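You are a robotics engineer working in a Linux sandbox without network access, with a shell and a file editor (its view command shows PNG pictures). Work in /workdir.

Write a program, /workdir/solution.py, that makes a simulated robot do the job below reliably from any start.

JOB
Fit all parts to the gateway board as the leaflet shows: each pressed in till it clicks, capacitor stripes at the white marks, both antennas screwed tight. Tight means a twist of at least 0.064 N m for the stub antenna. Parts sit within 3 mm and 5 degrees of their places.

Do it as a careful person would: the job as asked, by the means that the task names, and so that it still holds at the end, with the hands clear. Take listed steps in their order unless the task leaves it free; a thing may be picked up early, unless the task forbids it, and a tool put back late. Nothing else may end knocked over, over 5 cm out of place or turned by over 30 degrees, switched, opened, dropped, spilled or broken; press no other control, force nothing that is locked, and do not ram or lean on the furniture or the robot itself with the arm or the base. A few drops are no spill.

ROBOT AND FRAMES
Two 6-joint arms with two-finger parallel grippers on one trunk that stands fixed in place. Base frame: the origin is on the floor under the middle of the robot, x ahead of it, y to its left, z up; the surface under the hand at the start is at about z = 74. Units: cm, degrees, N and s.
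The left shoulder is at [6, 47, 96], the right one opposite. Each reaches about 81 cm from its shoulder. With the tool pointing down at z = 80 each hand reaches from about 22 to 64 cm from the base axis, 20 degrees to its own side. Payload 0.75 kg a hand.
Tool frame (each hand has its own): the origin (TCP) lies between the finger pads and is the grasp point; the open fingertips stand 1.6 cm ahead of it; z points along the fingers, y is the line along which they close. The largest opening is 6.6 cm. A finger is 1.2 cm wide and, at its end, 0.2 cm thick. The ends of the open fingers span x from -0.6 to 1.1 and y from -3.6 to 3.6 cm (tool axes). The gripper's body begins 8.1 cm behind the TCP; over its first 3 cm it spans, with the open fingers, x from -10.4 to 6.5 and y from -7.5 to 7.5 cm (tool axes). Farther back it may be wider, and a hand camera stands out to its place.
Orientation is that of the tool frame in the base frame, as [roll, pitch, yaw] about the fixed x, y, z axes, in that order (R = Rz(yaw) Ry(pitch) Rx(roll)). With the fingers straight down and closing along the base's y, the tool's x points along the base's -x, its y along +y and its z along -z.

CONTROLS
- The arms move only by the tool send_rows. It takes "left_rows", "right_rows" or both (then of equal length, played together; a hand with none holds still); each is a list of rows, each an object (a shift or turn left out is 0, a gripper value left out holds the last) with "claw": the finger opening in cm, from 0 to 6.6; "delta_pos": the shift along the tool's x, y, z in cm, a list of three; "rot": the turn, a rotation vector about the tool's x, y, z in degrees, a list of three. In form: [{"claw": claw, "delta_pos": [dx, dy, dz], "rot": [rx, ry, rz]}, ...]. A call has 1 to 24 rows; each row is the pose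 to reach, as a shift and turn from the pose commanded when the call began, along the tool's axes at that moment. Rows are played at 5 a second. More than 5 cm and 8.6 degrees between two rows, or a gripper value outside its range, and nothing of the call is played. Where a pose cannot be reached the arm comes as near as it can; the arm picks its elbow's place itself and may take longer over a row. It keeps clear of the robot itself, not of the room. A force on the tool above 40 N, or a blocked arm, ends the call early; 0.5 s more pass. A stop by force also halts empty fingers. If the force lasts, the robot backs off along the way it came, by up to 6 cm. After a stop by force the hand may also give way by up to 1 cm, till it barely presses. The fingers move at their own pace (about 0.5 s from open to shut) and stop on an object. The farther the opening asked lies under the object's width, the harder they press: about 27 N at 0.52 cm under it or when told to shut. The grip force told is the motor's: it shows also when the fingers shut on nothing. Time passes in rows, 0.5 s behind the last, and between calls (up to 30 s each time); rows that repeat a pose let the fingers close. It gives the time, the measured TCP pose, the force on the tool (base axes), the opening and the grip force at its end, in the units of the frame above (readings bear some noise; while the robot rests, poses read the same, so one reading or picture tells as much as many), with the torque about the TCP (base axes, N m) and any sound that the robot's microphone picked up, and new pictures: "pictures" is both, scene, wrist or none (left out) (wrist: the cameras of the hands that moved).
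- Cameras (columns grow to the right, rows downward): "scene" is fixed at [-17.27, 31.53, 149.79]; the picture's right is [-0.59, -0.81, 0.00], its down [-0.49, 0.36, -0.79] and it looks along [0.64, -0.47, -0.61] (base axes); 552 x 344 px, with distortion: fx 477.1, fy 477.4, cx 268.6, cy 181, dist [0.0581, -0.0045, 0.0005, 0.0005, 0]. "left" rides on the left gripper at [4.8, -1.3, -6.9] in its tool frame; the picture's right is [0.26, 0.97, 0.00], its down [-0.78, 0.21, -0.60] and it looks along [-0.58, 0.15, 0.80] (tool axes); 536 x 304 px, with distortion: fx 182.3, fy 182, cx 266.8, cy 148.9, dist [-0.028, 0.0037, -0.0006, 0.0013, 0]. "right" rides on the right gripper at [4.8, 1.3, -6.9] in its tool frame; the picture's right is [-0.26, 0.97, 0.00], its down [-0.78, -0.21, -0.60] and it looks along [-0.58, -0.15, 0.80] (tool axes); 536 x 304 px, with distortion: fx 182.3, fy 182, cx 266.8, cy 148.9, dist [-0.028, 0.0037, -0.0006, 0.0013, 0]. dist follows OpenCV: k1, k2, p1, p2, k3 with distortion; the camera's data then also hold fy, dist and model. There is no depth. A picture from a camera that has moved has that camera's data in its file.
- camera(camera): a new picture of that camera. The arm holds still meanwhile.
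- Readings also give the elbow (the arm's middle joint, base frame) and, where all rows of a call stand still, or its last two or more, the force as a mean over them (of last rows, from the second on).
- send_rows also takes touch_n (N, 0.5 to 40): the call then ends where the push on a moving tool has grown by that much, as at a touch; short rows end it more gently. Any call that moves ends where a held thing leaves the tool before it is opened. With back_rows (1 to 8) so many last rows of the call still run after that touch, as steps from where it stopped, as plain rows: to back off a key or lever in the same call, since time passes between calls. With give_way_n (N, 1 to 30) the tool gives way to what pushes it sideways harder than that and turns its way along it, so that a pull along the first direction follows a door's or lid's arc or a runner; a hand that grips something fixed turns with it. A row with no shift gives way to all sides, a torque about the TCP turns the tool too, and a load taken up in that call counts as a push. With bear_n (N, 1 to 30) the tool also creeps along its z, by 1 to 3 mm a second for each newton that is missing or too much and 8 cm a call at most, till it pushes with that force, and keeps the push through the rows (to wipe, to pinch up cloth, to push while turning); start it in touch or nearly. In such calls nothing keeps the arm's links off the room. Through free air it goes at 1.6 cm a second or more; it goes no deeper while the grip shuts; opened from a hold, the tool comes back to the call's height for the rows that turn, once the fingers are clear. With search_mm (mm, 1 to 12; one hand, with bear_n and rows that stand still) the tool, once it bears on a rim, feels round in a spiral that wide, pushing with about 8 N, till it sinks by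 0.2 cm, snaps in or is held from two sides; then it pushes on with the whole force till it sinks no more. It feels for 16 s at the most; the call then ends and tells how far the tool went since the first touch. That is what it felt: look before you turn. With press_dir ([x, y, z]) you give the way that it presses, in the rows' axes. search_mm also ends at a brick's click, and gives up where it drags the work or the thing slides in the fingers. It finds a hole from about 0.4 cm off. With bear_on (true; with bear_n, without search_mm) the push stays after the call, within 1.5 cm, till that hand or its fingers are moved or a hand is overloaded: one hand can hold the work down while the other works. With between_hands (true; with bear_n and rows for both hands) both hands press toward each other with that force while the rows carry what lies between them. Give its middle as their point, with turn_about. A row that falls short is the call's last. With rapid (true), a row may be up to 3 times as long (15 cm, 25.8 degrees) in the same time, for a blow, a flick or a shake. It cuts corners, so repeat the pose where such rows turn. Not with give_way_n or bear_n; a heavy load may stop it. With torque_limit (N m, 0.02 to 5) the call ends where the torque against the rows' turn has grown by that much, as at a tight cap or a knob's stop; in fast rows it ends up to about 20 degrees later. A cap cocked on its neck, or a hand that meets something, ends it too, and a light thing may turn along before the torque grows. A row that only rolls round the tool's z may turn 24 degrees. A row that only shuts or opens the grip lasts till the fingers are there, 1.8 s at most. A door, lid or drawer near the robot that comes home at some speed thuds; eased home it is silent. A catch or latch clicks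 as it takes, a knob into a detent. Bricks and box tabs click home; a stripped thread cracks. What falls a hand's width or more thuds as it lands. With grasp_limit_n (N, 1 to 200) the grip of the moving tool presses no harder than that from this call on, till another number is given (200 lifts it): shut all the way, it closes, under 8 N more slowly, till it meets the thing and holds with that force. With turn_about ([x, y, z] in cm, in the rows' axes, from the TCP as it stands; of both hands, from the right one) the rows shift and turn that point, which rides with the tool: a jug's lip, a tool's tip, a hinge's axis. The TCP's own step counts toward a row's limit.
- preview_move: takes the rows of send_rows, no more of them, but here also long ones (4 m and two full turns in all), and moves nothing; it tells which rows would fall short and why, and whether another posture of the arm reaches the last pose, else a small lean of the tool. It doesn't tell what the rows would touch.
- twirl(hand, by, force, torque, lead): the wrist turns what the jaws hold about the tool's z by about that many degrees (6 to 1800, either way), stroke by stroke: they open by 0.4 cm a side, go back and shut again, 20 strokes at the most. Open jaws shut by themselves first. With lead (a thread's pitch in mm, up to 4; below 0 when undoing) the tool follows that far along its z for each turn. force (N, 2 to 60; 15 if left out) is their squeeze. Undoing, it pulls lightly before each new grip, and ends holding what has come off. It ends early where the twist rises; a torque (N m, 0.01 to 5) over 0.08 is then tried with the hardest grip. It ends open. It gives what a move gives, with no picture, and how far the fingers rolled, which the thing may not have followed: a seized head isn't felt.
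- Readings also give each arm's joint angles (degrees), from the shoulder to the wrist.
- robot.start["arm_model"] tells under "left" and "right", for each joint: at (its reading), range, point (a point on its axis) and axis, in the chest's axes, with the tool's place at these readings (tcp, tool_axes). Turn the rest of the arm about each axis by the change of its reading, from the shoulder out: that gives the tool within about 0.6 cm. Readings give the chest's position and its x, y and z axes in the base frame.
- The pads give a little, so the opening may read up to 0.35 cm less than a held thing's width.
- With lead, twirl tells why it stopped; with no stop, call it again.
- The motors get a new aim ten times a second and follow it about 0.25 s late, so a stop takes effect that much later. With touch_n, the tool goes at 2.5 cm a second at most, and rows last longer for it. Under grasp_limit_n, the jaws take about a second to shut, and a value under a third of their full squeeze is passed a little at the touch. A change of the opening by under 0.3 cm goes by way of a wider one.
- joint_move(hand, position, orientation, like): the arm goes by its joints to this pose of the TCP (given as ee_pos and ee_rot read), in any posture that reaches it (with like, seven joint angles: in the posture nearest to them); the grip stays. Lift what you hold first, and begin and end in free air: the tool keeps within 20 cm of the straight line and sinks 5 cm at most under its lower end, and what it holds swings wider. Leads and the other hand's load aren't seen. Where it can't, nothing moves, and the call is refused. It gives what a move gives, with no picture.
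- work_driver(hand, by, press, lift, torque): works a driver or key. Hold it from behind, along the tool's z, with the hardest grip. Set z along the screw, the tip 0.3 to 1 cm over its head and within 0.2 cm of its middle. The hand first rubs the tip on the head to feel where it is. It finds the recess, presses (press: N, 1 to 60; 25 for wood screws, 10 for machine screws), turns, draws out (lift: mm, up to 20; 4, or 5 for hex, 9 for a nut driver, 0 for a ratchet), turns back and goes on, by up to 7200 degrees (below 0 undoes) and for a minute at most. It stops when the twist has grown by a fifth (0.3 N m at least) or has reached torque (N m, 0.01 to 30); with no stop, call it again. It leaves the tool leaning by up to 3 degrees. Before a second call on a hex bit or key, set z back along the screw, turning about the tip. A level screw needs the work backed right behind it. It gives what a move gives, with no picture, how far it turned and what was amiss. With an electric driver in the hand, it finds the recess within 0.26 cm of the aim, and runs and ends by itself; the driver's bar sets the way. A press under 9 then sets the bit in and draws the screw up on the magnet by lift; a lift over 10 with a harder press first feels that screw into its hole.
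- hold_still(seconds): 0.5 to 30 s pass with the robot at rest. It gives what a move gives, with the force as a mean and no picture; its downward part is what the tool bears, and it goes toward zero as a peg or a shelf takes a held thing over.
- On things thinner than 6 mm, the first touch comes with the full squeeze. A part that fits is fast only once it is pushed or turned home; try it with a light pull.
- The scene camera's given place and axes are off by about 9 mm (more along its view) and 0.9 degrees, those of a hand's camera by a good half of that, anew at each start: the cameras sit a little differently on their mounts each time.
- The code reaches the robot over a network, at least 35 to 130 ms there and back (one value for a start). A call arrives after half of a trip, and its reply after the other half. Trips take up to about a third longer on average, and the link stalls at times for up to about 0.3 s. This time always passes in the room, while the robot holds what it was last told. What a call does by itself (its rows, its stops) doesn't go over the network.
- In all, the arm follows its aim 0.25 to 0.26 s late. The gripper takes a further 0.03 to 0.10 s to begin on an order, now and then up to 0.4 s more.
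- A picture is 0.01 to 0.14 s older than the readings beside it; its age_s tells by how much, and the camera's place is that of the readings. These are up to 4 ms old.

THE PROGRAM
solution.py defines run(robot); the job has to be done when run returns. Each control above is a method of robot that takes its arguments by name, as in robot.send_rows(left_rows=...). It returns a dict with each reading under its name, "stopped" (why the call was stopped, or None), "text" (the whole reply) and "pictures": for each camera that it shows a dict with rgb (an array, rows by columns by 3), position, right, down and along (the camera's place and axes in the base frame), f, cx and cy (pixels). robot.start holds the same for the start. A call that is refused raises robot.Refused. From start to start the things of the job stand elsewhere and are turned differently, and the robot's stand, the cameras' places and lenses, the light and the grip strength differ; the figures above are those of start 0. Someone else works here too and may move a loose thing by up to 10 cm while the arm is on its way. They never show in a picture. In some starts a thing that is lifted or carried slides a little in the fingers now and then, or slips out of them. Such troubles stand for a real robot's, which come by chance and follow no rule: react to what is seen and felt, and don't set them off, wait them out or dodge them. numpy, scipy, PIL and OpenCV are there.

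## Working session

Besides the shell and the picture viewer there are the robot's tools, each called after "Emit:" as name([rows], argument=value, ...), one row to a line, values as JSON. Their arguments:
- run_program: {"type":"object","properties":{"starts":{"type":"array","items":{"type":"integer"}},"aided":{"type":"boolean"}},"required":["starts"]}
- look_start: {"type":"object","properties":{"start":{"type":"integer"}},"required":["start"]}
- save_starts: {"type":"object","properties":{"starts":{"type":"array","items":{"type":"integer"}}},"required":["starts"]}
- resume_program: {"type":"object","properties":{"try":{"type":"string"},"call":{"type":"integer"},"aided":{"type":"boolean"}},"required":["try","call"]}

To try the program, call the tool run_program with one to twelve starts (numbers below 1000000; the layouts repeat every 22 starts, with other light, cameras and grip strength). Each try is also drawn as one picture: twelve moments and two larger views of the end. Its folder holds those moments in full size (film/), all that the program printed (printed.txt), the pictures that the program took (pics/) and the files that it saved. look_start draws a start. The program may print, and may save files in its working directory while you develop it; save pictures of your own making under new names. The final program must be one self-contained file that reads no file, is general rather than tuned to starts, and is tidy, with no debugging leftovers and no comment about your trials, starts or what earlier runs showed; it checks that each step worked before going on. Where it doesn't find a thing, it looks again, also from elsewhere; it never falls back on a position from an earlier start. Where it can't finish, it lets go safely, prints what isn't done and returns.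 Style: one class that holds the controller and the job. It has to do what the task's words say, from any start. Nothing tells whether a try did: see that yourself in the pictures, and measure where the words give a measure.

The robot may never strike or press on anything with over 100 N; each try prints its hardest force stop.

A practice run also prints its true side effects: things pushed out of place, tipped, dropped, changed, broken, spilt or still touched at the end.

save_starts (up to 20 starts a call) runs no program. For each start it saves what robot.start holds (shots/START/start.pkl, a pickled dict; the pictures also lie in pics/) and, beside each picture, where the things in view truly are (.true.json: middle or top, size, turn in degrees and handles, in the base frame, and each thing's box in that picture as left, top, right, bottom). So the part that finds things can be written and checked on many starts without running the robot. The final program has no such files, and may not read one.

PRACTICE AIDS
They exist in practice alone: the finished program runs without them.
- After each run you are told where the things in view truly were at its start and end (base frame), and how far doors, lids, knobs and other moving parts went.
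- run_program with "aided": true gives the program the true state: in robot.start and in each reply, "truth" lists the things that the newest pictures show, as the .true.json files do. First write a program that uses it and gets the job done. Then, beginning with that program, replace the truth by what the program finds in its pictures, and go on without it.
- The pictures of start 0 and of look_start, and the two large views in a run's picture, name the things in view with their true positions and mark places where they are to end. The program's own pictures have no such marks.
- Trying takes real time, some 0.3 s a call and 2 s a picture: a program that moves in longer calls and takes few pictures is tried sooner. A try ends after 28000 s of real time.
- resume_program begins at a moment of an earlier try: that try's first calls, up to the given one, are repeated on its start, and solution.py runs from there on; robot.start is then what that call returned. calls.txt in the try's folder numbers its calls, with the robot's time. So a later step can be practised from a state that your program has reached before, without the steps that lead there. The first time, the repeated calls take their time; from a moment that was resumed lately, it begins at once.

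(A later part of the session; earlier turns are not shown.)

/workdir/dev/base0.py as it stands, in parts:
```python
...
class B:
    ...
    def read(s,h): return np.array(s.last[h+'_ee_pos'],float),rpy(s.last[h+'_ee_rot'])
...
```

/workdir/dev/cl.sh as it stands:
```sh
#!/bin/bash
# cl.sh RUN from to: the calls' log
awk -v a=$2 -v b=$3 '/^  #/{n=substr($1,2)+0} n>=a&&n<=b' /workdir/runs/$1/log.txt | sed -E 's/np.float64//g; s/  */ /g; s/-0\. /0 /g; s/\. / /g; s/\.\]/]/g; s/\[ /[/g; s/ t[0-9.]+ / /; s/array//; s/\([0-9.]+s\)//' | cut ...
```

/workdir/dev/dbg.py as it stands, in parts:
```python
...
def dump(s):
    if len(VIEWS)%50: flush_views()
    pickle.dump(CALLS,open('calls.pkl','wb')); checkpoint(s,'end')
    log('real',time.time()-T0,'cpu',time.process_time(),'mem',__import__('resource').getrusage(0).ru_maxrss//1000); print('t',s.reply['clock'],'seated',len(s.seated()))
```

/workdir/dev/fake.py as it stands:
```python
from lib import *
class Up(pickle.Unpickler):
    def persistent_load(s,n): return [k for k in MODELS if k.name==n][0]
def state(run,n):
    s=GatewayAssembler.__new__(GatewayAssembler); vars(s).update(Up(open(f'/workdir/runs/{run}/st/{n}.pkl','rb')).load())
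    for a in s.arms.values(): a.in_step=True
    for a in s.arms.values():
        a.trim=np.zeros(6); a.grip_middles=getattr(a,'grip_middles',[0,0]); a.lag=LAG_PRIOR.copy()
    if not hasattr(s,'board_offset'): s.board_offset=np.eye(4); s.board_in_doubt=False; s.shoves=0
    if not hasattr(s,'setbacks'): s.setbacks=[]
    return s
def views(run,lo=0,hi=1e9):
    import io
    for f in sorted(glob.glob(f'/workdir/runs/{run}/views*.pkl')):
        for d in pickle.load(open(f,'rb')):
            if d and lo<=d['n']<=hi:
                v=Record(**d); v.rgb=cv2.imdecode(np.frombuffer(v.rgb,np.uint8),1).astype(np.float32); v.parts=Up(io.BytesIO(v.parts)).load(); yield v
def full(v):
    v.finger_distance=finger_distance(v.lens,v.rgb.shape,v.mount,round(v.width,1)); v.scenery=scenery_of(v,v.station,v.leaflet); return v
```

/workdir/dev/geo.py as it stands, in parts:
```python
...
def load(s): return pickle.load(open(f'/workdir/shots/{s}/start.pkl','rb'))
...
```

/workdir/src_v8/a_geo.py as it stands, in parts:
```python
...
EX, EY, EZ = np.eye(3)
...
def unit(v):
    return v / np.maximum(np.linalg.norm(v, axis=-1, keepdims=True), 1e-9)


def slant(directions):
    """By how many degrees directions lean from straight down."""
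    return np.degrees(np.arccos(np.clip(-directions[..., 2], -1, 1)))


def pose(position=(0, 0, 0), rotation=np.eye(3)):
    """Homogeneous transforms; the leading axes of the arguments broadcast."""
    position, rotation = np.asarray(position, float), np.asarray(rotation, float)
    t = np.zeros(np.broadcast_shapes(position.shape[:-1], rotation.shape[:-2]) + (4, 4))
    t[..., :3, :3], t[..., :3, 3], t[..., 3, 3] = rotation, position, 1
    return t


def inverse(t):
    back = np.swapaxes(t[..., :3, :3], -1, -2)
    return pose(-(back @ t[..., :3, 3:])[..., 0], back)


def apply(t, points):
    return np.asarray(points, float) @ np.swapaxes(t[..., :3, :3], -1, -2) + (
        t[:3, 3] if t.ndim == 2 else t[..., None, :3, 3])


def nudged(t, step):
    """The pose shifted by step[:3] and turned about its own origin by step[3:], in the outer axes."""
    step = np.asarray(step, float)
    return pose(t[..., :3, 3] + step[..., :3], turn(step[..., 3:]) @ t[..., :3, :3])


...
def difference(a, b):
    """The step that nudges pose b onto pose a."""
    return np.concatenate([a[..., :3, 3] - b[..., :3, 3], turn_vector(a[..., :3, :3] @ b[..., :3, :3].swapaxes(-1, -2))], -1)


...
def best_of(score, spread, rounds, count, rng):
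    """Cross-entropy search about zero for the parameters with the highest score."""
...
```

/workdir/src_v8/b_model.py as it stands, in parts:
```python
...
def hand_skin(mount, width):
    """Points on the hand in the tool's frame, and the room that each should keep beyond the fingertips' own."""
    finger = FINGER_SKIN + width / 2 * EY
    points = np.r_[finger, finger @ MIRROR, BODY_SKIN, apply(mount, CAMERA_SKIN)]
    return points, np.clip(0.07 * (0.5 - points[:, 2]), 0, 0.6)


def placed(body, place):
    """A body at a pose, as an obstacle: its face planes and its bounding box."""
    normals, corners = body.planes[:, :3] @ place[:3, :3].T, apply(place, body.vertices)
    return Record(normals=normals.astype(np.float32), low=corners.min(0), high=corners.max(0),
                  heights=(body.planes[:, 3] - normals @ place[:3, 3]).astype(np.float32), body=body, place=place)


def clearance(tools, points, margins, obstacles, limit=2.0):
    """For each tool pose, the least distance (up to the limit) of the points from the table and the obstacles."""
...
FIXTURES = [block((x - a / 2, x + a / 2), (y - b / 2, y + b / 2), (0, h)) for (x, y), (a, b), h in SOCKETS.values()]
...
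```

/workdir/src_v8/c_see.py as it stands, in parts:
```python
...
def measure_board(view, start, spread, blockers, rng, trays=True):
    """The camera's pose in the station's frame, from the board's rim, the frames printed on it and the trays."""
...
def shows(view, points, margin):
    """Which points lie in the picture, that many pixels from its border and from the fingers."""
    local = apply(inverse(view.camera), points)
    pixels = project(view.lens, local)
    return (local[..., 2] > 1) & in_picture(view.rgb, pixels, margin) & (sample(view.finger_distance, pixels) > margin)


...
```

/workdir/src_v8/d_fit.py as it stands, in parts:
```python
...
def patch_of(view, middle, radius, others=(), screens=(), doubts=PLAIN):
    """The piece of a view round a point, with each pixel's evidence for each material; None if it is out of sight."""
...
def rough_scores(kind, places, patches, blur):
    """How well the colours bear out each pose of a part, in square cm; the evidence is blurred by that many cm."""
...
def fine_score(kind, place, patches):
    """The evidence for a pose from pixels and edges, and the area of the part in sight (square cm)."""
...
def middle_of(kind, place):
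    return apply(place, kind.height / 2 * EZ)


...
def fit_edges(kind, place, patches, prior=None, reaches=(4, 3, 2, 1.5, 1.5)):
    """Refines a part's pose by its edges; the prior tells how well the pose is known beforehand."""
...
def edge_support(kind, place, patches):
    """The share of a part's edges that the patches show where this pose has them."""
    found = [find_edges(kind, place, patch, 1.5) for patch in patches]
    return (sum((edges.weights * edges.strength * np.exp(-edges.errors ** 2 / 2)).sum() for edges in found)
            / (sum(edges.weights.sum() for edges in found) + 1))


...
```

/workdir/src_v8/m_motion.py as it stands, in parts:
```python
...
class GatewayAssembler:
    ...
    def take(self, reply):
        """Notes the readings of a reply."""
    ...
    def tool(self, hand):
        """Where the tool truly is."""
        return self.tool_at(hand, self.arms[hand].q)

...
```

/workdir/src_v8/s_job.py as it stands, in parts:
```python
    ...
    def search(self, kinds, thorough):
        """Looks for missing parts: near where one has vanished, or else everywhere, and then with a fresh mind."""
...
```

```bash
cd /workdir; cat > dev/fn.py <<'E'
import sys,re,glob
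src=''.join(open(f).read() for f in sorted(glob.glob('/workdir/src/[a-z]_*.py')))
for n in sys.argv[1:]:
    m=re.search(r'^( *)def %s\(.*?(?=^\1def |^\1# ---|^[A-Za-z#]|\Z)'%n,src,re.S|re.M); print(m[0].rstrip() if m else n+' ?')
E
python dev/fn.py fit_edges patch_of measure_board edge_support viewpoint look_from sweep board_blockers obstacles; grep -n "^def " src/d_fit.py src/c_see.py | cut -d: -f3 | tr '\n' ';'
```

```text
def fit_edges(kind, place, patches, prior=None, reaches=(4, 3, 2, 1.5, 1.5)):
    """Refines a part's pose by its edges; the prior tells how well the pose is known beforehand."""
    prior = np.diag(1 / np.square([0.5] * 3 + [10] * 3)) if prior is None else prior
    start, lift = place, pose(kind.height / 2 * EZ)
    for reach in reaches:
        slopes, errors = [], []
        for patch in patches:
            edges = find_edges(kind, place, patch, reach)
            trust = edges.weights * edges.strength * (edges.strength > 0.25)
            along = pixel_slopes(patch.lens, patch.camera, edges.points, edges.normals)
            slopes.append(step_slopes(along, edges.points, middle_of(kind, place)) * trust[:, None])
            errors.append(edges.errors * trust)
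        step = robust_step(np.concatenate(slopes), np.concatenate(errors), 0.15 + reach / 7, 4 * prior,
                           difference(place @ lift, start @ lift))[0]
        place = moved(kind, place, step)
    return place
def patch_of(view, middle, radius, others=(), screens=(), doubts=PLAIN):
    """The piece of a view round a point, with each pixel's evidence for each material; None if it is out of sight."""
    local = apply(inverse(view.camera), middle)
    if local[2] < 2 or np.abs(local[:2]).max() > 2 * local[2]:
        return None
    half = 1.1 * radius * view.lens[0] * np.linalg.norm(local) / local[2] ** 2 + 4
    u0, v0 = np.maximum(project(view.lens, local) - half, 0).astype(int)
    u1, v1 = np.maximum(project(view.lens, local) + half, 0).astype(int)
    rgb = view.rgb[v0:v1, u0:u1].astype(np.float32) * view.gains
    if min(rgb.shape[:2]) < 10:
        return None
    lens, scale = (*view.lens[:2], view.lens[2] - u0, view.lens[3] - v0, *view.lens[4:]), view.lens[0] / np.linalg.norm(local)
    v, u = np.mgrid[0:rgb.shape[0], 0:rgb.shape[1]]
    rays = sight_lines(lens, np.stack([u, v], -1)).reshape(*u.shape, 3)
    free = (view.finger_distance > 1.5)[v0:v1, u0:u1] & ~covered_by(view, others, 0.05)[v0:v1, u0:u1]
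    free &= nearest_entry(screens, view.camera[:3, 3], rays @ view.camera[:3, :3].T) > local[2] - 1
    free[[0, -1]], free[:, [0, -1]] = False, False
    chances, tone = materials_in(rgb), tones(rgb).astype(np.float32)
    doubtful = chances * ((view.scenery[v0:v1, u0:u1, None] >> np.arange(len(PLAIN))) & np.isin(PLAIN, doubts))
    evidence = ((chances - doubtful) @ EVIDENCE + doubtful @ np.where(EVIDENCE > 0, 0, 2 * EVIDENCE).clip(-1)).astype(np.float32)
    around = cv2.medianBlur(np.clip(tone[..., 2] + 40, 0, 255).astype(np.uint8), 2 * int(0.35 * scale) + 3) - 40.0
    for material, (sign, weight) in SPOTS.items():
        spots = cv2.GaussianBlur(np.maximum(sign * (tone[..., 2] - around), 0), (0, 0), 0.06 * scale)
        evidence[..., MATERIALS.index(material)] += weight * np.clip(spots / 6 - 0.5, -1, 1)
    return Record(view=view, window=np.s_[v0:v1, u0:u1], rgb=rgb, tones=tone, lens=lens, camera=view.camera, free=free,
                  evidence=evidence * free[..., None], blurred={}, rays=rays, scale=scale)
def measure_board(view, start, spread, blockers, rng, trays=True):
    """The camera's pose in the station's frame, from the board's rim, the frames printed on it and the trays."""
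    green, pink = greenness(view.rgb), pinkness(view.rgb)
    white = cv2.GaussianBlur(np.log(view.rgb.sum(2) + 60), (0, 0), 0.5)

    def visible(camera, lines, bodies, margin):
        back = inverse(camera)
        local = apply(back, lines[0])
        pixels, normals = line_normals(view.lens, local, lines[1] @ back[:3, :3].T)
        keep = in_picture(green, pixels, 5) & (local[:, 2] > 2)
        keep &= sample(view.finger_distance, pixels) > margin + 1
        points, pixels, normals = lines[0][keep], pixels[keep], normals[keep]
        for side in (-1, 1):
            rays = sight_lines(view.lens, np.r_[pixels + 2 * side * normals, [[0, 0]]])[:-1] @ camera[:3, :3].T
            keep = np.isinf(nearest_entry(bodies, camera[:3, 3], rays))
            points, pixels, normals = points[keep], pixels[keep], normals[keep]
        return points, pixels, normals

    def rim(image, lines, reach):
        def find(camera):
            points, pixels, normals = visible(camera, lines, blockers, reach / 2)
            errors, rise = find_steps(image, pixels, normals, reach)
            return points, normals, errors, rise > 0.25
        return find

    def frames(reach):
        def find(camera):
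            points, pixels, normals = visible(camera, PRINT_POINTS, blockers, 2)
            offsets = np.arange(-reach, reach + 0.01, 0.5)
            middle, left, right = (across(white, pixels, normals, offsets + k) for k in (0, -1.7, 1.7))
            errors, ridge = peak(middle - (left + right) / 2 - 0.3 * np.abs(left - right), offsets)
            return points, normals, errors, ridge > 0.03
        return find

    camera, stages = start, [(frames(2.5), 0.5), (frames(2), 0.3), (frames(1.5), 0.25)]
    if spread[0] > 0.2:
        rims = [(green, RIM_POINTS), (pink, tray_rims(start[:3, 3]))][:1 + trays]
        shapes = [(points, -directions, np.where(view.finger_distance > 0, image, 0.5).astype(np.float32))
                  for image, (points, directions) in rims]
        camera = search_camera(view.lens, start, spread, shapes, (10, 3) if spread[0] > 0.5 else (3,), rng)
        stages = [(joined(*(rim(*r, reach) for r in rims)), reach / 6) for reach in (6, 3)] + [
            (joined(frames(reach), *(rim(*r, 2.5) for r in rims[1:])), sigma) for reach, sigma in ((3, 0.7), (2, 0.4), (1.5, 0.3))]
    return fit_camera(view.lens, camera, start, spread, stages)
def edge_support(kind, place, patches):
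    """The share of a part's edges that the patches show where this pose has them."""
    found = [find_edges(kind, place, patch, 1.5) for patch in patches]
    return (sum((edges.weights * edges.strength * np.exp(-edges.errors ** 2 / 2)).sum() for edges in found)
            / (sum(edges.weights.sum() for edges in found) + 1))
    def viewpoint(self, hands, target, distances, dislike, ignore=None):
        """The hand and joint readings that best show a point; dislike rates sight lines and joint readings."""
        options = []
        for hand in hands:
            arm = self.arms[hand]
            for rank, distance in enumerate(distances):
                tools = pose(target - ATTITUDES @ (arm.mount[:3, 3] + distance * SIGHT[hand]), ATTITUDES)
                q, room = self.posture(hand, tools)
                tools, q, room = tools[room > 0], q[room > 0], room[room > 0]
                cost = (dislike(tools[:, :3, :3] @ SIGHT[hand], q) + 8 * rank + 0.04 * np.abs(q - arm.q).sum(1)
                        + np.maximum(8 - room, 0))
                options += zip(cost, [hand] * len(q), q, tools)
        options.sort(key=lambda option: option[0])
        obstacles = self.obstacles()
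        screens = [(o.body, o.place) for o in self.obstacles(ignore) if 0.1 < (o.normals @ target + o.heights).max() < 8]
        for _, hand, q, tool in options[:250]:
            eye = (tool @ self.arms[hand].mount)[:3, 3]
            if (clearance(tool[None], *self.hand_points(hand, OPEN), obstacles, 1.2)[0] >= 1.2
                    and nearest_entry(screens, eye, (target - eye)[None])[0] > 0.97):
                return hand, q
        raise Trouble("no hand can look there")
    def look_from(self, hand, q):
        self.use(hand)
        view = self.travel(hand, q, look=self.arms[hand].claw == OPEN)
        return view or self.rest(hand, OPEN, look=True)
    def sweep(self, spots, distance):
        """Takes pictures from this distance until all these spots of the bench have been seen."""
        views = []
        spots = spots[np.argsort(spots[:, 1] + 0.3 * spots[:, 0])]
        while len(spots):
            near = np.linalg.norm((spots - spots[0]) * [1, 0.6, 1], axis=1) < 0.55 * distance
            spin = self.rng.uniform(0, 6, 2)

            def dislike(sights, q):
                return 0.6 * np.abs(slant(sights) - 20) + sights[:, :2] @ spin

            try:
                view = self.look_from(*self.viewpoint(HANDS, spots[near].mean(0), distance + np.array([0, 4, 8]), dislike))
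            except (Trouble, self.robot.Refused):
                spots = spots[~near]
                continue
            views.append(view)
            rays = spots - view.camera[:3, 3]
            covered = shows(view, spots, 14) & (slant(unit(rays)) < 52) & (np.linalg.norm(rays, axis=1) < 1.5 * distance)
            spots = spots[~covered] if covered[near].any() else spots[~near]
        return views
    def board_blockers(self):
        back = inverse(self.board)
        near = [(part.kind.hull, back @ self.place_of(part)) for part in self.parts]
        return [(body, np.eye(4)) for body in FIXTURES] + [b for b in near if (np.abs(b[1][:2, 3]) < (14, 20)).all()]
    def obstacles(self, without=None):
        """Everything that the hands must keep clear of."""
        things = [placed(body, np.eye(4)) for body in [PLINTH, *COLUMNS]] + [placed(LEAFLET, self.leaflet)]
        things += [placed(body, self.station) for body in CARRIER + TRAYS + POCKETS + WALLS]
        things += [placed(body, self.board) for body in [BOARD, *FIXTURES]]
        return things + [placed(body, part.place) for part in self.parts if part is not without and part.state != "held"
                         for body in part.kind.bulk]
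def tones(rgb);def colour_table();def materials_in(rgb);def covered_by(view, parts, margin);def blobs_in(view, parts, scenery, floor);def patch_of(view, middle, radius, others=(), screens=(), doubts=PLAIN);def softened(patch, kind, blur);def rough_scores(kind, places, patches, blur);def drawn(kind, place, patch);def fine_score(kind, place, patches);def middle_of(kind, place);def moved(kind, places, steps);def find_edges(kind, place, patch, reach);def fit_edges(kind, place, patches, prior=None, reaches=(4, 3, 2, 1.5, 1.5));def edge_support(kind, place, patches);def belies(kind, place, patch, proof=0.3);def sits_still(part, before, now);def distinct(kind, places);def sunk(kind, places, ground);def search_part(kind, blob, site, patches, rng);def greyness(place, patches, spots, normals);def capacitor_aligned(place, patches);def wire_holes_seen(kind, place, patches);def telling_faces(kind, place);def twins_of(kind, place);def coarse_rays(view);def meets(view, rays, bodies, place);def material_bits(view, regions);def scenery_of(view, station, leaflet);def board_scenery(view, station);def laid(kind, place, floor);def free_to_roll(prior, place);def resting_prior(kind, place);def polish(kind, place, patches, floor=None);def recognise(kinds, blob, site, patches, rng);def pixel_slopes(lens, camera, points, normals);def step_slopes(slopes, points, pivot);def robust_step(slopes, errors, sigma, prior, offset);def joined(*finders);def fit_camera(lens, camera, start, spread, stages);def search_camera(lens, start, spread, shapes, widths, rng);def measure_mount(view, start, rng);def greenness(rgb);def pinkness(rgb);def blueness(rgb);def balance(mat);def find_pattern(view, start, spread, pattern, rng);def find_station(view, rng);def find_leaflet(view, station, rng);def measure_board(view,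 start, spread, blockers, rng, trays=True);def finger_distance(lens, shape, mount, width);def shows(view, points, margin);def weight_root(information, floor);
```

```bash
cd /workdir; grep -n -A12 "^SOCKETS" src/b_model.py | cut -c1-200; sed -n 1,200p src/b_parts.py | grep -n -i -A14 "def fuse\|def capacitor\|def radio\|def card\|def relay" | cut -c1-190 | head -70
```

```text
256:SOCKETS = {
257-    "SH1": ((5.75, 5.97), (2.45, 3.2), 0.6), "SH2": ((5.75, 0.79), (2.27, 2.27), 0.6),
258-    "SH3": ((5.75, -5.16), (2.06, 4.41), 0.6), "U1": ((0, 3.8), (0.6, 4.0), 1.0), "U2": ((0, -1.6), (0.6, 4.0), 1.0),
259-    "F1": ((-5.57, -1.6), (2.15, 0.8), 0.85), "F2": ((-5.57, -4.2), (2.15, 0.8), 0.85),
260-    "J1": ((-5.79, 11.6), (1.32, 2.57), 1.0), "J2": ((-5.79, 7.5), (1.32, 3.34), 1.0),
261-    "J3": ((-5.79, 2.7), (1.32, 4.1), 1.0), "K1": ((-5.57, -7.0), (2.35, 1.55), 1.0),
262-    "K2": ((-5.57, -9.6), (2.35, 1.55), 1.0), "K3": ((-5.57, -12.2), (2.35, 1.55), 1.0),
263-    "C1": ((0, 11.9), (1.4, 0.4), 0.05), "C2": ((0, 8.5), (1.4, 0.4), 0.05),
264-    "M1": ((0, -6.8), (0.85, 3.5), 0.9), "M2": ((0, -11.37), (0.85, 3.5), 0.9),
265-    "ANT1": ((5.93, 11.9), (1.0, 1.0), 1.2), "ANT2": ((5.93, -11.9), (1.0, 1.0), 1.2)}
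266-FIXTURES = [block((x - a / 2, x + a / 2), (y - b / 2, y + b / 2), (0, h)) for (x, y), (a, b), h in SOCKETS.values()]
267-# The plugs' headers have a wall at the back, of this height.
268-HEADER_WALL = 1.6
123:def fuse(colour, socket):
124-    pieces = [block(1.78, 0.38, (0.65, 1.72), colour), block(1.88, 0.48, (1.72, 1.88), colour)]
125-    pieces += [block(x, 0.06, (0, 0.65), "pale") for x in ((-0.72, -0.2), (0.2, 0.72))]
126-    return model(colour + " fuse", [socket], colour, pieces, [block(1.85, 0.5, (0.65, 1.9)), block(1.44, 0.08, (0, 0.65))], 2, [(0, 1, 0.055)], (0, 0, 0.2))
127-
128-
129-def terminal_plug(ways, socket):
130-    bulk = [block((-0.66, 0.69), 0.762 * ways - 0.03, (0.9, 2.49), "green"), block((-0.25, 0.65), 0.762 * ways - 0.2, (0, 0.9), "green")]
131-    pieces = list(bulk)
132-    for y in 0.762 * (np.arange(ways) - (ways - 1) / 2):
133-        pieces += [block((-0.67, -0.66), (y - 0.22, y + 0.22), (1.28, 1.8), "hole"),
134-                   rod(0.45, (2.49, 2.5), "screw", (0.1, y), 8)]
135-    return model("%d-way plug" % ways, [socket], "green", pieces, bulk, 1, [EZ, EX, -EX, EY, -EY, -EZ], (-0.28, 0, 0.08))
136-
137-
138:def relay():
139-    pieces = [block(2.3, 1.5, (1.08, 3.35), "orange"), block(2.24, 1.44, (0.82, 1.08), "shade")]
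140-    pieces += [block(x, (y - 0.03, y + 0.03), (0, 0.8), "shade") for x in ((-0.85, -0.3), (0.3, 0.85)) for y in (-0.4, 0.4)]
141-    return model("relay", ["K1", "K2", "K3"], "orange", pieces, [block(2.4, 1.6, (0.8, 3.4)), block(1.7, 0.88, (0, 0.8))], 2, [EZ, EX, EY, -EZ], (-0.05, 0, 0.18))
142-
143-
144:def capacitor():
145-    body = solid(np.r_[rod(2.14, (0.65, 3.52)).vertices, rod(2.04, (0.6, 3.57)).vertices], "navy")
146-    arc = np.radians(np.linspace(-24, 24, 4))
147-    stripe = solid([(-r * np.cos(a), r * np.sin(a), z) for a in arc for r in (0.86, 1.09) for z in (0.62, 3.575)], "pale")
148-    pieces = [body, stripe, rod(1.6, (3.57, 3.58), "disc")] + [rod(0.17, (0, 0.6), "pin", (x, 0), 5) for x in (-0.5, 0.5)]
149-    return model("capacitor", ["C1", "C2"], "navy", pieces, [rod(2.18, (0.6, 3.6)), block(1.15, 0.15, (0, 0.6))], 1,
150-                 [*about(EZ, np.arange(0, 360, 30)) @ EX, -EZ], (0, 0, -0.55), True)
151-
152-
153:def radio_card(colour, socket, key):
154-    pieces = [block(1.1, 3.37, (0.7, 3.49), "white"), block(0.95, 3.1, (3.49, 3.5), colour)]
155-    pieces += [block(0.16, y, (0, 0.7), "gold") for y in ((-1.4, key - 0.25), (key + 0.25, 1.4))]
156-    pieces += [block((-0.56, -0.55), 1.9, (1.35, 2.0), "print"), block((-0.56, -0.55), 2.3, (2.35, 2.8), "print")]
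157-    return model(colour + " radio card", [socket], "white", pieces, [block(1.16, 3.4, (0.7, 3.5)), block(0.16, 2.8, (0, 0.7))], 1, [-EX, EX, EY, -EY, -EZ], (0, 0, 0.2))
158-
159-
160-def antenna():
161-    pieces = [rod((1.15, 1.0), (1.0, 5.7), "black", sides=12), rod(1.4, (0, 1.0), "black", sides=12)]
162-    bulk = [rod(1.13, (1.3, 3.3), sides=12), pieces[1], rod(1.13, (1.0, 5.8), sides=12)]
163-    return model("antenna", ["ANT1", "ANT2"], "black", pieces, bulk, 12, [EZ, (1, 0, 0.05)], (0, 0, 0.5), True)
164-
165-
166-# The leaflet's steps, in order.
167-STEPS = ([shield_can("medium can", "SH1", 2.9, 3.7), shield_can("small can", "SH2", 2.7, 2.7),
```

```bash
cd /workdir; python dev/fn.py moved nudged difference best_of bear touch_down dip creep line_up; cat dev/lib.py | head -20; cd dev; ./cl.sh 031_start51 850 862 200 | head -24
```

```text
def moved(kind, places, steps):
    """Poses of a part nudged about its middle."""
    return nudged(places @ pose(kind.height / 2 * EZ), steps) @ pose(-kind.height / 2 * EZ)
def nudged(t, step):
    """The pose shifted by step[:3] and turned about its own origin by step[3:], in the outer axes."""
    step = np.asarray(step, float)
    return pose(t[..., :3, 3] + step[..., :3], turn(step[..., 3:]) @ t[..., :3, :3])
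def difference(a, b):
    """The step that nudges pose b onto pose a."""
    return np.concatenate([a[..., :3, 3] - b[..., :3, 3], turn_vector(a[..., :3, :3] @ b[..., :3, :3].swapaxes(-1, -2))], -1)
def best_of(score, spread, rounds, count, rng):
    """Cross-entropy search about zero for the parameters with the highest score."""
    mean, cov = np.zeros(len(spread)), np.diag(np.square(spread))
    best, top = mean, -np.inf
    for _ in range(rounds):
        trial = mean + rng.standard_normal((count, len(spread))) @ np.linalg.cholesky(cov).T
        trial[0] = best
        value = score(trial)
        elite = trial[np.argsort(-value)[:max(8, count // 10)]]
        best, top = elite[0], value.max()
        cov = 0.3 * cov + 0.7 * (elite - mean).T @ (elite - mean) / len(elite)
        mean = elite.mean(0)
    return best, top
    def bear(self, hand, inner, force, shifts=((0, 0, 0),)):
        """Presses with a frame that rides on the tool, while the wrist shifts it sideways from where it is."""
        arm = self.arms[hand]
        slopes, push = self.slopes(hand, arm.q, inner), self.wind_up(hand, arm.q, inner, force)
        sideways = np.linalg.pinv(slopes[:, 3:] * np.array([1, 1, 0.05, 0.02, 0.02, 0.05])[:, None])[:, :3]
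        path = arm.q + np.c_[np.zeros((len(shifts), 3)), np.array(shifts) @ sideways.T]
        steps = np.diff(path, axis=0, prepend=[arm.q])
        aims = np.array([self.aim_for(hand, q, np.r_[push[:3], step[3:]]) for q, step in zip(path, steps)]) + push
        self.send(hand, forward(hand, np.r_[[(joints_near(hand, arm.command, arm.q) + aims[0]) / 2], aims]))
    def touch_down(self, hand, goal, inner, beyond):
        """Lowers a frame on the tool through its goal and that much farther."""
        self.line_up(hand, goal, inner, 0.035, self.slopes(hand, self.arms[hand].q, inner)[:3, 1])
        self.dip(hand, inner, goal[2, 3] - beyond, free=False)
    def dip(self, hand, inner, height, **options):
        """Takes a frame on the tool up or down to a height by the shoulder alone, whose arc is known exactly."""
        q, rise = self.arms[hand].q, height - (self.tool(hand) @ inner)[2, 3]
        return self.follow(hand, [q + np.eye(6)[1] * rise / self.slopes(hand, q, inner)[2, 1]], **options)
    def creep(self, hand, goal, inner, level=False, **options):
        """A short, exact move of a frame that rides on the tool."""
        change = self.small_change(hand, goal, inner, level)
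        count = int(np.linalg.norm((goal - self.tool(hand) @ inner)[:3, 3]) / 0.8) + 1
        return self.follow(hand, self.arms[hand].q + np.outer(np.arange(1, count + 1) / count, change), **options)
    def line_up(self, hand, goal, inner, tolerance, way=EZ, **options):
        """Brings a frame that rides on the tool onto the line that runs this way through its goal, at the height that it has."""
        for attempt in range(4):
            error = (goal - self.tool(hand) @ inner)[:3, 3]
            drop = way * error[2] / way[2]
            if np.linalg.norm(error - drop) < tolerance * (1 + attempt / 3):
                break
            self.creep(hand, shifted(goal, -drop), inner, level=np.linalg.norm(error - drop) < 0.35, **options)
import os,glob; os.environ['OPENBLAS_NUM_THREADS']='1'
exec(''.join(open(f).read() for f in sorted(glob.glob('/workdir/src/[a-y]_*.py'))))
import pickle,json,time
from scipy.optimize import least_squares
np.set_printoptions(precision=3,suppress=True,linewidth=170)
def show(ims,cols,name='a'):
    H=max(i.shape[0] for i in ims);W=max(i.shape[1] for i in ims)
    ims=[cv2.copyMakeBorder(np.ascontiguousarray(i),0,H-i.shape[0],0,W-i.shape[1],0) for i in ims]
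    while len(ims)%cols: ims.append(ims[0]*0)
    cv2.imwrite(f'/workdir/v/{name}.png',np.vstack([np.hstack(ims[i:i+cols]) for i in range(0,len(ims),cols)])[...,::-1])
def big(rgb,s): return cv2.resize(np.clip(rgb,0,255).astype(np.uint8),None,fx=s,fy=s,interpolation=cv2.INTER_CUBIC)
def dots(im,uv,s,c=(255,0,0),r=1,o=(0,0)):
    for u in np.reshape(uv,(-1,2)): cv2.circle(im,tuple((((u-o+.5)*s-.5)*16).round().astype(int).tolist()),int(r*16),c,-1,cv2.LINE_AA,4)
def wire(im,lens,T,body,s,c=(255,0,0),o=(0,0),vis=True):
    eye=inverse(T)[:3,3]; f=body.planes[:,:3]@eye+body.planes[:,3]>0
    for (a,b),sd in zip(body.lines,body.sides):
        if vis and not f[sd].any(): continue
        if f[sd].all() and body.planes[sd[0],:3]@body.planes[sd[1],:3]>.9: continue
        P=apply(T,np.linspace(a,b,12)); P=P[(P[:,2]>.5)&(np.abs(P[:,:2]).max(1)<2.5*P[:,2])]
        if len(P)>1: cv2.polylines(im,[(((project(lens,P)-o+.5)*s-.5)*16).round().astype(np.int32)],False,c,1,cv2.LINE_AA,4)
 #850 creep/line_up r* [0.19 -11.2 1.41] rv [0.6 -0.9 0.2] F [4 2 -2] w 3.3 30.6 
 #851 dip/touch_down r* [-0.06 -11.39 0.58] rv [-0.2 -0.3 0.5] F [-2 0 7] w 3.3 30.2 
 #852 bear/feel_in r* [-0.1 -11.38 0.54] rv [-0.1 -0.2 0.4] F [4 2 5] w 3.3 30.4 
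 #853 bear/feel_in r* [-0.15 -11.37 0.52] rv [-0.3 -0.4 0.5] F [4 -1 9] w 3.3 30.3 
 #854 bear/feel_in r* [-0.16 -11.35 0.36] rv [-0.4 -0.4 0.8] F [4 3 12] w 3.3 30.0 
FEEL_IN purple radio card True off [-0.02 -0.07 0.35 -0.73 -0.89 0.68] depth 0.70 
 #855 creep/press_home r* [-0.12 -11.26 0.35] rv [-0.3 -0.8 0.9] F [-5 0 12] w 3.3 29.9 
 #856 bear/press_home r* [-0.15 -11.27 0.33] rv [-0.7 -0.9 1.2] F [2 1 7] w 3.3 30.0 
 #857 bear/press_home r* [-0.16 -11.29 0.27] rv [-1.3 -1 1.4] F [5 1 10] w 3.3 30.0 
 #858 bear/press_home r* [-0.18 -11.31 0.23] rv [-1.6 -1 1.6] F [3 3 15] w 3.3 31.0 
 #859 bear/press_home r* [-0.21 -11.3 0.13] rv [-1.6 -0.9 1.7] F [8 5 22] w 3.3 30.1 
 #860 bear/press_home r* [-0.22 -11.31 0.12] rv [-1.5 -0.9 1.8] F [8 4 23] w 3.3 30.4 
 #861 bear/press_home r* [-0.23 -11.32 0.1 ] rv [-1.6 -1 1.6] F [10 3 27] w 3.27 30.0 
 #862 bear/press_home r* [-0.23 -11.31 0.12] rv [-1.3 -1.1 1.5] F [4 3 7] w 3.27 30.4 
PRESS_HOME purple radio card False off [-0.09 -0.02 0.11 -1.58 -1.54 1.39] 
```

```bash
cd /workdir/dev; ./cl.sh 031_start51 863 885 190 | head -30; for r in 44 46 48 50 51 52 53 55 56 57 58; do ./sm2.sh 031_start$r | grep -o -E "^==.*|![0-9]+ [^;]*;|[a-z0-9-]+@[0-9x]+\(NO CLICK\)|PRESS_TOP[^)]*\)|POP@[0-9]+|thud@[0-9]+|CAUGHT|SHOVE@[0-9]+" | tr '\n' ' '; echo; done
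```

```text
 #863 rest/stands_in r* [-0.25 -11.3 0.12] rv [-1.2 -1.1 1.4] F [2 1 -4] w 3.27 30.0 
REFIT 1 [0 0 0 0 0 0] False
STANDS_IN True 
 #864 let_go/insert r [-1.08 -11.8 3.21] z [0.78 -0.01 -0.62] F [2 -1 -1] w 4.74 0.0 
 #865 lift/let_go r [-1.2 -11.99 6.63] z [0.78 -0.01 -0.62] F [5 2 -7] w 4.75 0.1 
 #866 rest/press_top r [-1.18 -11.9 6.66] z [0.78 -0.01 -0.62] F [2 2 2] w 0.0 26.6 
 #867 travel/go_over r [-1.39 -2.87 10.63] z [0.52 0.39 -0.76] F [-6 -3 -0] w 0.0 26.4 
 #868 travel/go_over r [0.32 -11.34 7.39] z [0 0 -1] F [1 1 4] w 0.0 25.5 
 #869 creep/press_top r [0.4 -11.29 6.27] z [-0.01 0 -1 ] F [-4 -1 3] w 0.0 25.9 
 #870 creep/line_up r [0.67 -11.24 6.27] z [0.01 0.01 -1 ] F [2 1 1] w 0.0 26.4 
 #871 creep/line_up r [0.83 -11.17 6.26] z [0.02 0.01 -1 ] F [5 2 1] w 0.0 25.7 
 #872 creep/line_up r [0.75 -11.22 6.22] z [0.01 0.01 -1 ] F [7 3 -1] w 0.0 25.9 
 #873 dip/touch_down r [0.45 -11.31 5.31] z [-0.01 0 -1 ] F [-2 0 4] w 0.0 26.0 
 #874 bear/press_top r [0.39 -11.34 5.19] z [-0.01 0 -1 ] F [4 2 10] w 0.0 25.9 heard: snap
 #875 lift/press_top r [0.23 -11.35 8.58] z [-0.01 0 -1 ] F [-1 0 -6] w 0.0 25.2 
 #876 rest/press_top r [0.28 -11.32 8.67] z [-0.01 0.01 -1 ] F [4 3 -1] w 6.57 0.0 
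PRESS_TOP ('purple radio card', True, ['snap']) 
 #877 travel/look_from r [0.27 -23.89 11.86] z [-0.21 0.01 -0.98] F [-8 -1 -0] w 6.57 0.1 
 #878 travel/look_from r [-2.65 -21.12 12.05] z [-0.2 0.01 -0.98] F [12 0 -2] w 6.57 0.2 
 #879 travel/look_from r [4.51 -16.77 11.51] z [0.1 0.18 -0.98] F [-9 -1 2] w 6.57 0.0 
PERCEIVE orange radio card [55.6 -44.6 75 ] up[1 0 0] m0.95 
SEARCH (False,) 
CHECKPOINT 879 orange radio card [55.6 -44.6 75 ] up[1 0 0] m0.95 cpu 127
 #880 travel/look_from r [7.63 -23.26 3.66] z [-0.11 -0.18 -0.98] F [-12 -1 2] w 6.57 0.0 
 #881 travel/look_from r [7.98 -28.43 2.65] z [0.01 0.74 -0.67] F [-11 3 4] w 6.57 0.0 
PERCEIVE orange radio card [55.7 -44.5 74.9] up[1 0 -0] m0.97 ex 
 #882 travel/look_from r [9.36 -22.22 2.96] z [-0.21 -0.35 -0.91] F [-3 -1 3] w 6.57 0.1 
PERCEIVE orange radio card [55.7 -44.5 74.9] up[1 0 0] m0.92 ex 
CHECKPOINT 882 orange radio card [55.7 -44.5 74.9] up[1 0 0] m0.92 ex cpu 129
PLAN orange radio card [55.7 -44.5 74.9] up[1 0 0] m0.92 ex -> right None slant 0>0 w3.40+1.4 tip[-0.12 0 2.1 ] y[0 -1 0] camup -0.0>0.0 
== 031_start44 smacan@92(NO CLICK) !95 the small can has shifted in the fingers; heasin@206(NO CLICK) !207 the heat sink has turned in the fingers; !519 the right arm did not get where it was sent; 
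== 031_start46 
== 031_start48 POP@113 medcan@113(NO CLICK) PRESS_TOP ('medium can', True, ['snap']) !500 the capacitor's stripe cannot be made out; 
== 031_start50 POP@115 medcan@115(NO CLICK) PRESS_TOP ('medium can', True, ['snap']) !565 the capacitor does not go into C1; 
== 031_start51 !53 the long can has turned in the fingers; heasin@234x3(NO CLICK) !237 the heat sink has shifted in the fingers; !780 the purple radio card no longer sits in the hand as planned; !794 the purple radio card has been moved; !804 the right arm did not get where it was sent; thud@827 !827 the right hand lost its part; purrad@862(NO CLICK) PRESS_TOP ('purple radio card', True, ['snap']) 
== 031_start52 
== 031_start53 cap@550x2(NO CLICK) PRESS_TOP ('capacitor', True, ['snap']) !597 the orange radio card no longer sits in the hand as planned; 
== 031_start55 !741 the antenna does not go into ANT2; 
== 031_start56 !259 the right arm was stopped: stopped in row 1 (right hand): the; !470 the capacitor has turned in the fingers; !524 the capacitor's stripe cannot be made out; 
== 031_start57 rel@504(NO CLICK) PRESS_TOP ('relay', True, ['snap']) !529 the capacitor's stripe cannot be made out; 
== 031_start58 POP@110 loncan@110(NO CLICK) PRESS_TOP ('long can', True, ['snap']) !329 the red fuse is not gripped as it should be; !652 the capacitor does not sit in the hand as planned; !656 the capacitor has turned in the fingers; 
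```

```bash
cd /workdir; python - <<'E'
s=open('src/d_fit.py').read()
a=s.index('def edge_support(')
new='''def lean_in(kind, seat, patches, rng):
    """The turn vector by which a part leans in its socket, where its foot is held."""
    pivot = pose(kind.bulk[0].vertices[:, 2].min() * EZ)

    def tipped(leans):
        return nudged(seat @ pivot, leans @ np.eye(6)[3:5]) @ inverse(pivot)

    def merit(leans):
        return rough_scores(kind, tipped(leans), patches, 0.06) - np.square(leans / 30).sum(1)

    at_foot = np.eye(6)
    at_foot[:3, 3:] = np.cross(np.eye(3), np.radians(kind.height / 2 - pivot[2, 3]) * EZ)
    prior = at_foot.T @ np.diag(1 / np.square([0.03, 0.03, 0.08, 12, 12, 2])) @ at_foot
    starts = seat, tipped(best_of(merit, np.array([6.0, 6.0]), 4, 60, rng)[0])
    place = max((fit_edges(kind, start, patches, prior) for start in starts), key=lambda place: edge_support(kind, place, patches))
    return difference(place, seat)[3:] * (1, 1, 0)


'''
open('src/d_fit.py','w').write(s[:a]+new+s[a:])
E
cd dev; cat > t144.py <<'E'
from fake import *
import sys,collections
rng=np.random.default_rng(0); out=[]
for run in sys.argv[2:]:
    for v in views(run):
        if v.station is None or not v.truth: continue
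        seated=[p for p in v.parts if p.state=='seated' and p.kind.name not in('antenna',) and 'can' not in p.kind.name and 'sink' not in p.kind.name]
        def top(p): return apply(p.place,p.kind.height*EZ)
        seated=[p for p in seated if np.linalg.norm(top(p)-v.camera[:3,3])<19 and slant(unit(top(p)-v.camera[:3,3]))<50]
        if not seated: continue
        full(v)
        seated=[p for p in seated if shows(v,top(p),14)]
        if not seated: continue
        back=inverse(v.station)
        for p in v.parts:
            if p.state=='held': p.place=v.tool@p.in_hand
        bl=[(b,np.eye(4)) for b in FIXTURES]+[(p.kind.hull,back@p.place) for p in v.parts]
        fit=measure_board(v,back@v.camera,(0.25,0.25,0.1,0.3,0.3,0.5),bl,rng)
        if fit.found<max(30,0.55*fit.tried): continue
        v.camera=v.station@fit.camera
        for p in seated:
            t=[x for x in v.truth if x['name'].split()[-1]==p.kind.name.split()[-1] and np.linalg.norm(np.array(x['centre'])[:2]-p.place[:2,3])<1.2 and x['centre'][2]<78.8]
            pa=patch_of(v,middle_of(p.kind,p.place),3.2,[o for o in v.parts if o is not p],(),['green'])
            if not t or not pa: continue
            l=lean_in(p.kind,p.place,[pa],rng); d=top(p)-v.camera[:3,3]
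            out.append((run,v.n,p.kind.name,p.socket,t[0]['tilt'],l,np.linalg.norm(d),slant(unit(d)),fine_score(p.kind,p.place,[pa])[1]/p.kind.area,unit(d)))
pickle.dump(out,open(sys.argv[1],'wb'))
E
(time python t144.py L0.pkl 031_start47 031_start52 031_start44 031_start55 031_start57) 2>&1 | tail -4 & python t144.py L1.pkl 031_start51 031_start53 028_start41 031_start46 031_start58 2>&1 | tail -4; wait
cat > t145.py <<'E'
import pickle,collections,numpy as np
np.set_printoptions(precision=1,suppress=True)
o=sum((pickle.load(open(f,'rb')) for f in('L0.pkl','L1.pkl')),[])
g=collections.defaultdict(list)
for r in o:
    if r[4]<=1: g[r[3]].append(r)
for k,v in sorted(g.items()):
    L=np.array([r[5][:2] for r in v]); n=np.linalg.norm(L,axis=1)
    print(k,len(v),'median',np.median(L,0),'mad',1.48*np.median(np.abs(L-np.median(L,0)),0),'norm pct50/90/100',np.percentile(n,[50,90,100]))
for r in o:
    if r[4]>=3: print(r[0],r[1],r[3],r[4],r[5][:2],round(r[6]),round(r[7]),round(r[8],2))
E
python t145.py | head -60
```

```text
real	0m27.327s
user	0m26.623s
sys	0m0.302s
C1 8 median [-0.  -0.3] mad [0.7 0.5] norm pct50/90/100 [0.6 1.4 1.5]
C2 8 median [ 0.6 -0.6] mad [0.2 0.7] norm pct50/90/100 [1.  1.9 2.4]
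F1 46 median [ 0.4 -2.4] mad [3.1 1.2] norm pct50/90/100 [3.3 7.2 8.5]
F2 82 median [ 0.4 -2. ] mad [2.  2.1] norm pct50/90/100 [ 2.8  5.2 25.1]
J1 28 median [-0.7 -2.8] mad [1.9 4.3] norm pct50/90/100 [ 3.4 10.3 10.8]
J2 27 median [-0.2 -2.6] mad [1.2 4.7] norm pct50/90/100 [ 3.7 10.2 12.5]
J3 33 median [ 0.1 -2.3] mad [1.1 2.8] norm pct50/90/100 [3.2 7.3 8.6]
K1 40 median [-0.1 -0.3] mad [1.3 0.7] norm pct50/90/100 [1.5 3.3 8.8]
K2 36 median [0.6 0.1] mad [2.1 1.2] norm pct50/90/100 [ 1.6  4.4 10.6]
K3 18 median [-0.5 -0.6] mad [1.  1.6] norm pct50/90/100 [2.2 3.5 7.7]
M1 9 median [ 0.7 -1.3] mad [3.8 4.1] norm pct50/90/100 [ 4.5  8.  19.1]
031_start47 633 J1 4 [0.  3.9] 13 41 2.63
031_start47 634 J1 4 [-0.3  3.7] 12 43 2.8
031_start55 339 F2 4 [3.1 0.6] 12 35 4.72
031_start55 340 F2 4 [1.8 1.2] 11 38 5.12
031_start55 389 F2 4 [0. 0.] 12 34 0.0
031_start55 390 F2 4 [-8.7  3.3] 12 38 0.43
031_start55 485 F2 4 [0.5 3.1] 15 47 1.63
031_start55 486 F2 4 [8.3 2.2] 15 49 1.45
031_start55 654 F2 3 [-0.1  3.5] 17 21 1.8
031_start55 750 F2 3 [-5.5  5.5] 17 25 1.52
031_start55 787 F2 3 [-5.4  5.7] 18 25 1.48
031_start57 487 K2 3 [-0.4  2. ] 11 38 0.16
031_start57 488 K2 3 [2.2 4.6] 10 41 0.48
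031_start57 505 K2 3 [2.1 2.4] 10 46 0.68
031_start57 509 K2 3 [-1.   4.2] 11 22 1.8
031_start57 538 K2 3 [ 9.3 -0.2] 19 39 1.34
031_start57 742 K2 3 [0.9 1.1] 10 17 1.69
031_start57 743 K2 3 [0.9 1. ] 9 18 1.77
031_start51 500 J3 3 [3.4 0.5] 13 30 1.56
031_start51 501 J3 3 [-4.5  0.7] 13 34 1.83
031_start51 512 J3 3 [-2.8  1.9] 13 34 1.78
031_start51 529 J3 3 [-0.9 -0.4] 16 22 2.57
031_start51 708 C2 5 [ 0.2 -4.3] 18 32 1.07
031_start51 741 C2 5 [-0.4 -4.7] 11 36 0.77
031_start51 742 C2 5 [-0.  -4.7] 11 38 0.83
031_start51 789 J2 3 [-4.6  1.6] 17 28 2.9
031_start51 815 J2 3 [0.9 2.3] 18 32 1.85
031_start51 815 C2 5 [-0. -4.] 17 33 0.98
031_start51 1168 J2 3 [-0.8  1.8] 17 27 2.8
031_start51 1168 C2 5 [ 0.2 -4.8] 16 26 1.76
031_start53 557 C1 5 [-0.4  4.4] 12 30 1.17
031_start53 811 C1 5 [1.9 7.5] 12 49 2.97
031_start53 818 C1 5 [2.2 4.6] 12 48 2.98
028_start41 512 K1 5 [ 3.6 -1.3] 9 27 1.92
028_start41 513 K1 5 [ 3.2 -1.6] 8 29 1.87
028_start41 554 K1 4 [ 4.3 -1.1] 9 8 1.94
028_start41 555 K1 4 [ 4.6 -1.3] 9 9 1.81
028_start41 685 K1 3 [6.1 1.7] 16 19 2.77
028_start41 686 F1 6 [ 1.6 -6.2] 17 14 2.04
028_start41 689 F1 6 [ 4.6 -6.3] 16 24 1.76
028_start41 689 K1 3 [3.6 2.2] 18 39 1.35
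028_start41 718 F1 6 [ 0.3 -9.6] 17 43 7.33
028_start41 719 F1 6 [-1.6 -8.5] 16 45 7.89
028_start41 734 F1 6 [-2.3 -8.4] 15 47 9.12
028_start41 739 F1 6 [12.4 -4.5] 16 45 7.99
028_start41 1137 F1 5 [-4.4 -5.7] 18 27 4.97
028_start41 1138 F1 5 [ 5.4 -4.7] 17 14 1.57
028_start41 1140 F1 5 [ -0.6 -10.6] 15 11 2.0
028_start41 1141 F1 5 [ 7.1 -6.3] 15 6 1.76
```

```bash
cd /workdir; python dev/fn.py clearance hand_skin hand_points free_opening take | cut -c1-170; cd dev; cat > t146.py <<'E'
from fake import *
import sys
for spec in sys.argv[1:]:
    run,a,b=spec.split(':'); a,b=int(a),int(b)
    ns=sorted(int(os.path.basename(f)[:-4]) for f in glob.glob(f'../runs/{run}/st/*.pkl'))
    s=state(run,max(n for n in ns if n<=a)); calls=pickle.load(open(f'../runs/{run}/calls.pkl','rb'))
    out=[]
    for n in range(a,b+1):
        name,k,r=calls[n-1]; h=k.get('hand') or ('left' if 'left_rows' in k else 'right')
        try: s.take({**r,'pictures':{}})
        except Exception as e: pass
        T=s.tool(h); best=min((clearance(T[None],*hand_skin(s.arms[h].mount,s.arms[h].width),[placed(b,p.place) for b in p.kind.bulk],2)[0],p.socket) for p in s.seated())
        out.append(f'{n}:{best[1]} {best[0]:.2f}(w{s.arms[h].width:.1f})')
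    print(run,T[:3,2].round(2),T[:3,1].round(2),' '.join(out))
E
python t146.py 031_start47:638:644 031_start52:466:474 031_start44:586:594 031_start53:545:553 031_start48:590:597 031_start46:550:557
```

```text
def clearance(tools, points, margins, obstacles, limit=2.0):
    """For each tool pose, the least distance (up to the limit) of the points from the table and the obstacles."""
    tools = tools.astype(np.float32)
    spots = tools[:, :3, :3] @ points.T.astype(np.float32) + tools[:, :3, 3:]
    room = np.minimum((spots[:, 2] - TABLE_HEIGHT - margins).min(1), limit)
    reach = limit + margins.max()
    low, high = spots.min(2) - reach, spots.max(2) + reach
    for obstacle in obstacles:
        close = np.nonzero((low < obstacle.high).all(1) & (high > obstacle.low).all(1))[0]
        if len(close):
            mine = spots[close]
            near = ((mine > (obstacle.low - reach).astype(np.float32)[:, None])
                    & (mine < (obstacle.high + reach).astype(np.float32)[:, None])).all(1)
            owner, index = np.nonzero(near)
            distance = (obstacle.normals @ mine[owner, :, index].T + obstacle.heights[:, None]).max(0)
            np.minimum.at(room, close[owner], distance - margins[index])
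    return room
def hand_skin(mount, width):
    """Points on the hand in the tool's frame, and the room that each should keep beyond the fingertips' own."""
    finger = FINGER_SKIN + width / 2 * EY
    points = np.r_[finger, finger @ MIRROR, BODY_SKIN, apply(mount, CAMERA_SKIN)]
    return points, np.clip(0.07 * (0.5 - points[:, 2]), 0, 0.6)
    def hand_points(self, hand, width=None):
        """Points on a hand and on what it holds, and the room that each should keep."""
        arm = self.arms[hand]
        points, margins = hand_skin(arm.mount, arm.width if width is None else width)
        load = apply(arm.held.in_hand, skin(arm.held.kind.hull, 0.8)) if arm.held else np.zeros((0, 3))
        return np.r_[points, load], np.r_[margins, np.zeros(len(load))]
    def free_opening(self, hand, tool, width, obstacles):
        """The opening with which a hand comes down to this pose well between the part and its neighbours, or None."""
        tools = shifted(tool, np.outer([0, 1.5], way_in(tool)))

        def free(extra):
            return clearance(tools, *hand_skin(self.arms[hand].mount, min(width + extra, OPEN)), obstacles, 0.5).min() > -0.01

        steps = len(list(itertools.takewhile(free, (0, 0.5, 0.9, 1.4, 1.9))))
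        if steps > 1 and self.posture(hand, tools)[1].min() > 1:
            return min(width + (0.5, 0.7, 1.05, 1.4)[steps - 2], OPEN)
        return None
    def take(self, reply):
        """Notes the readings of a reply."""
        self.reply = reply
        lines = " ".join(line for line in reply.get("text", "").splitlines() if line.startswith("heard"))
        self.heard = re.findall("snap|pop", lines)
        self.sounds += self.heard
        for hand, arm in self.arms.items():
            axes = Rotation.from_euler("xyz", reply[hand + "_ee_rot"], degrees=True).as_matrix()
            arm.reading = pose(reply[hand + "_ee_pos"], axes)
            coarse = np.delete(reply[hand + "_joint angles"], 2) * JOINT_SIGN[hand] - JOINT_ZERO
            exact = joints_near(hand, arm.reading, coarse)
            arm.q = exact if np.abs(exact - coarse).max() < 1.5 else coarse
            arm.width = reply[hand + "_grip_width"]
            arm.force = np.array(reply.get(hand + "_mean force") or reply[hand + "_wrist_force"], float)
        return reply
031_start47 [-0.38  0.61 -0.69] [ 0.85  0.52 -0.01] 638:C2 0.70(w2.0) 639:C2 0.37(w2.0) 640:C2 0.31(w2.0) 641:C2 0.05(w2.0) 642:C2 0.05(w2.0) 643:C2 0.10(w3.5) 644:C2 2.00(w3.5)
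031_start52 [ 0.31  0.63 -0.71] [ 0.89 -0.45 -0.01] 466:C2 1.25(w2.0) 467:C2 0.62(w2.0) 468:K1 0.71(w2.0) 469:C2 0.39(w2.0) 470:C2 0.30(w2.0) 471:C2 0.03(w2.0) 472:C2 0.04(w2.0) 473:C2 0.06(w3.5) 474:C2 2.00(w3.5)
031_start44 [ 0.35  0.62 -0.7 ] [ 0.86 -0.51 -0.02] 586:C2 0.04(w2.1) 587:C2 0.04(w2.1) 588:C2 0.02(w2.1) 589:C2 -0.03(w2.1) 590:C2 -0.06(w2.1) 591:C2 -0.08(w2.1) 592:C2 -0.03(w2.1) 593:C2 0.02(w3.6) 594:C2 2.00(w3.6)
031_start53 [ 0.54 -0.53 -0.66] [-0.7  -0.72  0.  ] 545:C1 0.01(w2.0) 546:C1 0.05(w2.0) 547:C1 0.05(w2.0) 548:C1 0.06(w2.0) 549:C1 0.04(w2.0) 550:C1 0.07(w2.0) 551:C1 0.09(w2.0) 552:C1 0.05(w2.8) 553:C1 2.00(w2.9)
031_start48 [ 0.29  0.63 -0.72] [ 0.91 -0.42 -0.01] 590:C2 0.77(w2.1) 591:C2 0.69(w2.1) 592:C2 0.60(w2.1) 593:C2 0.44(w2.1) 594:C2 0.12(w2.1) 595:C2 0.11(w2.1) 596:C2 -0.07(w3.5) 597:C2 2.00(w3.5)
031_start46 [-0.44  0.58 -0.68] [0.79 0.62 0.01] 550:SH3 0.76(w2.0) 551:SH3 0.72(w2.0) 552:SH3 0.61(w2.0) 553:SH3 0.35(w2.0) 554:SH3 -0.06(w2.0) 555:SH3 -0.06(w2.0) 556:SH3 -0.06(w3.5) 557:C1 2.00(w3.5)
```

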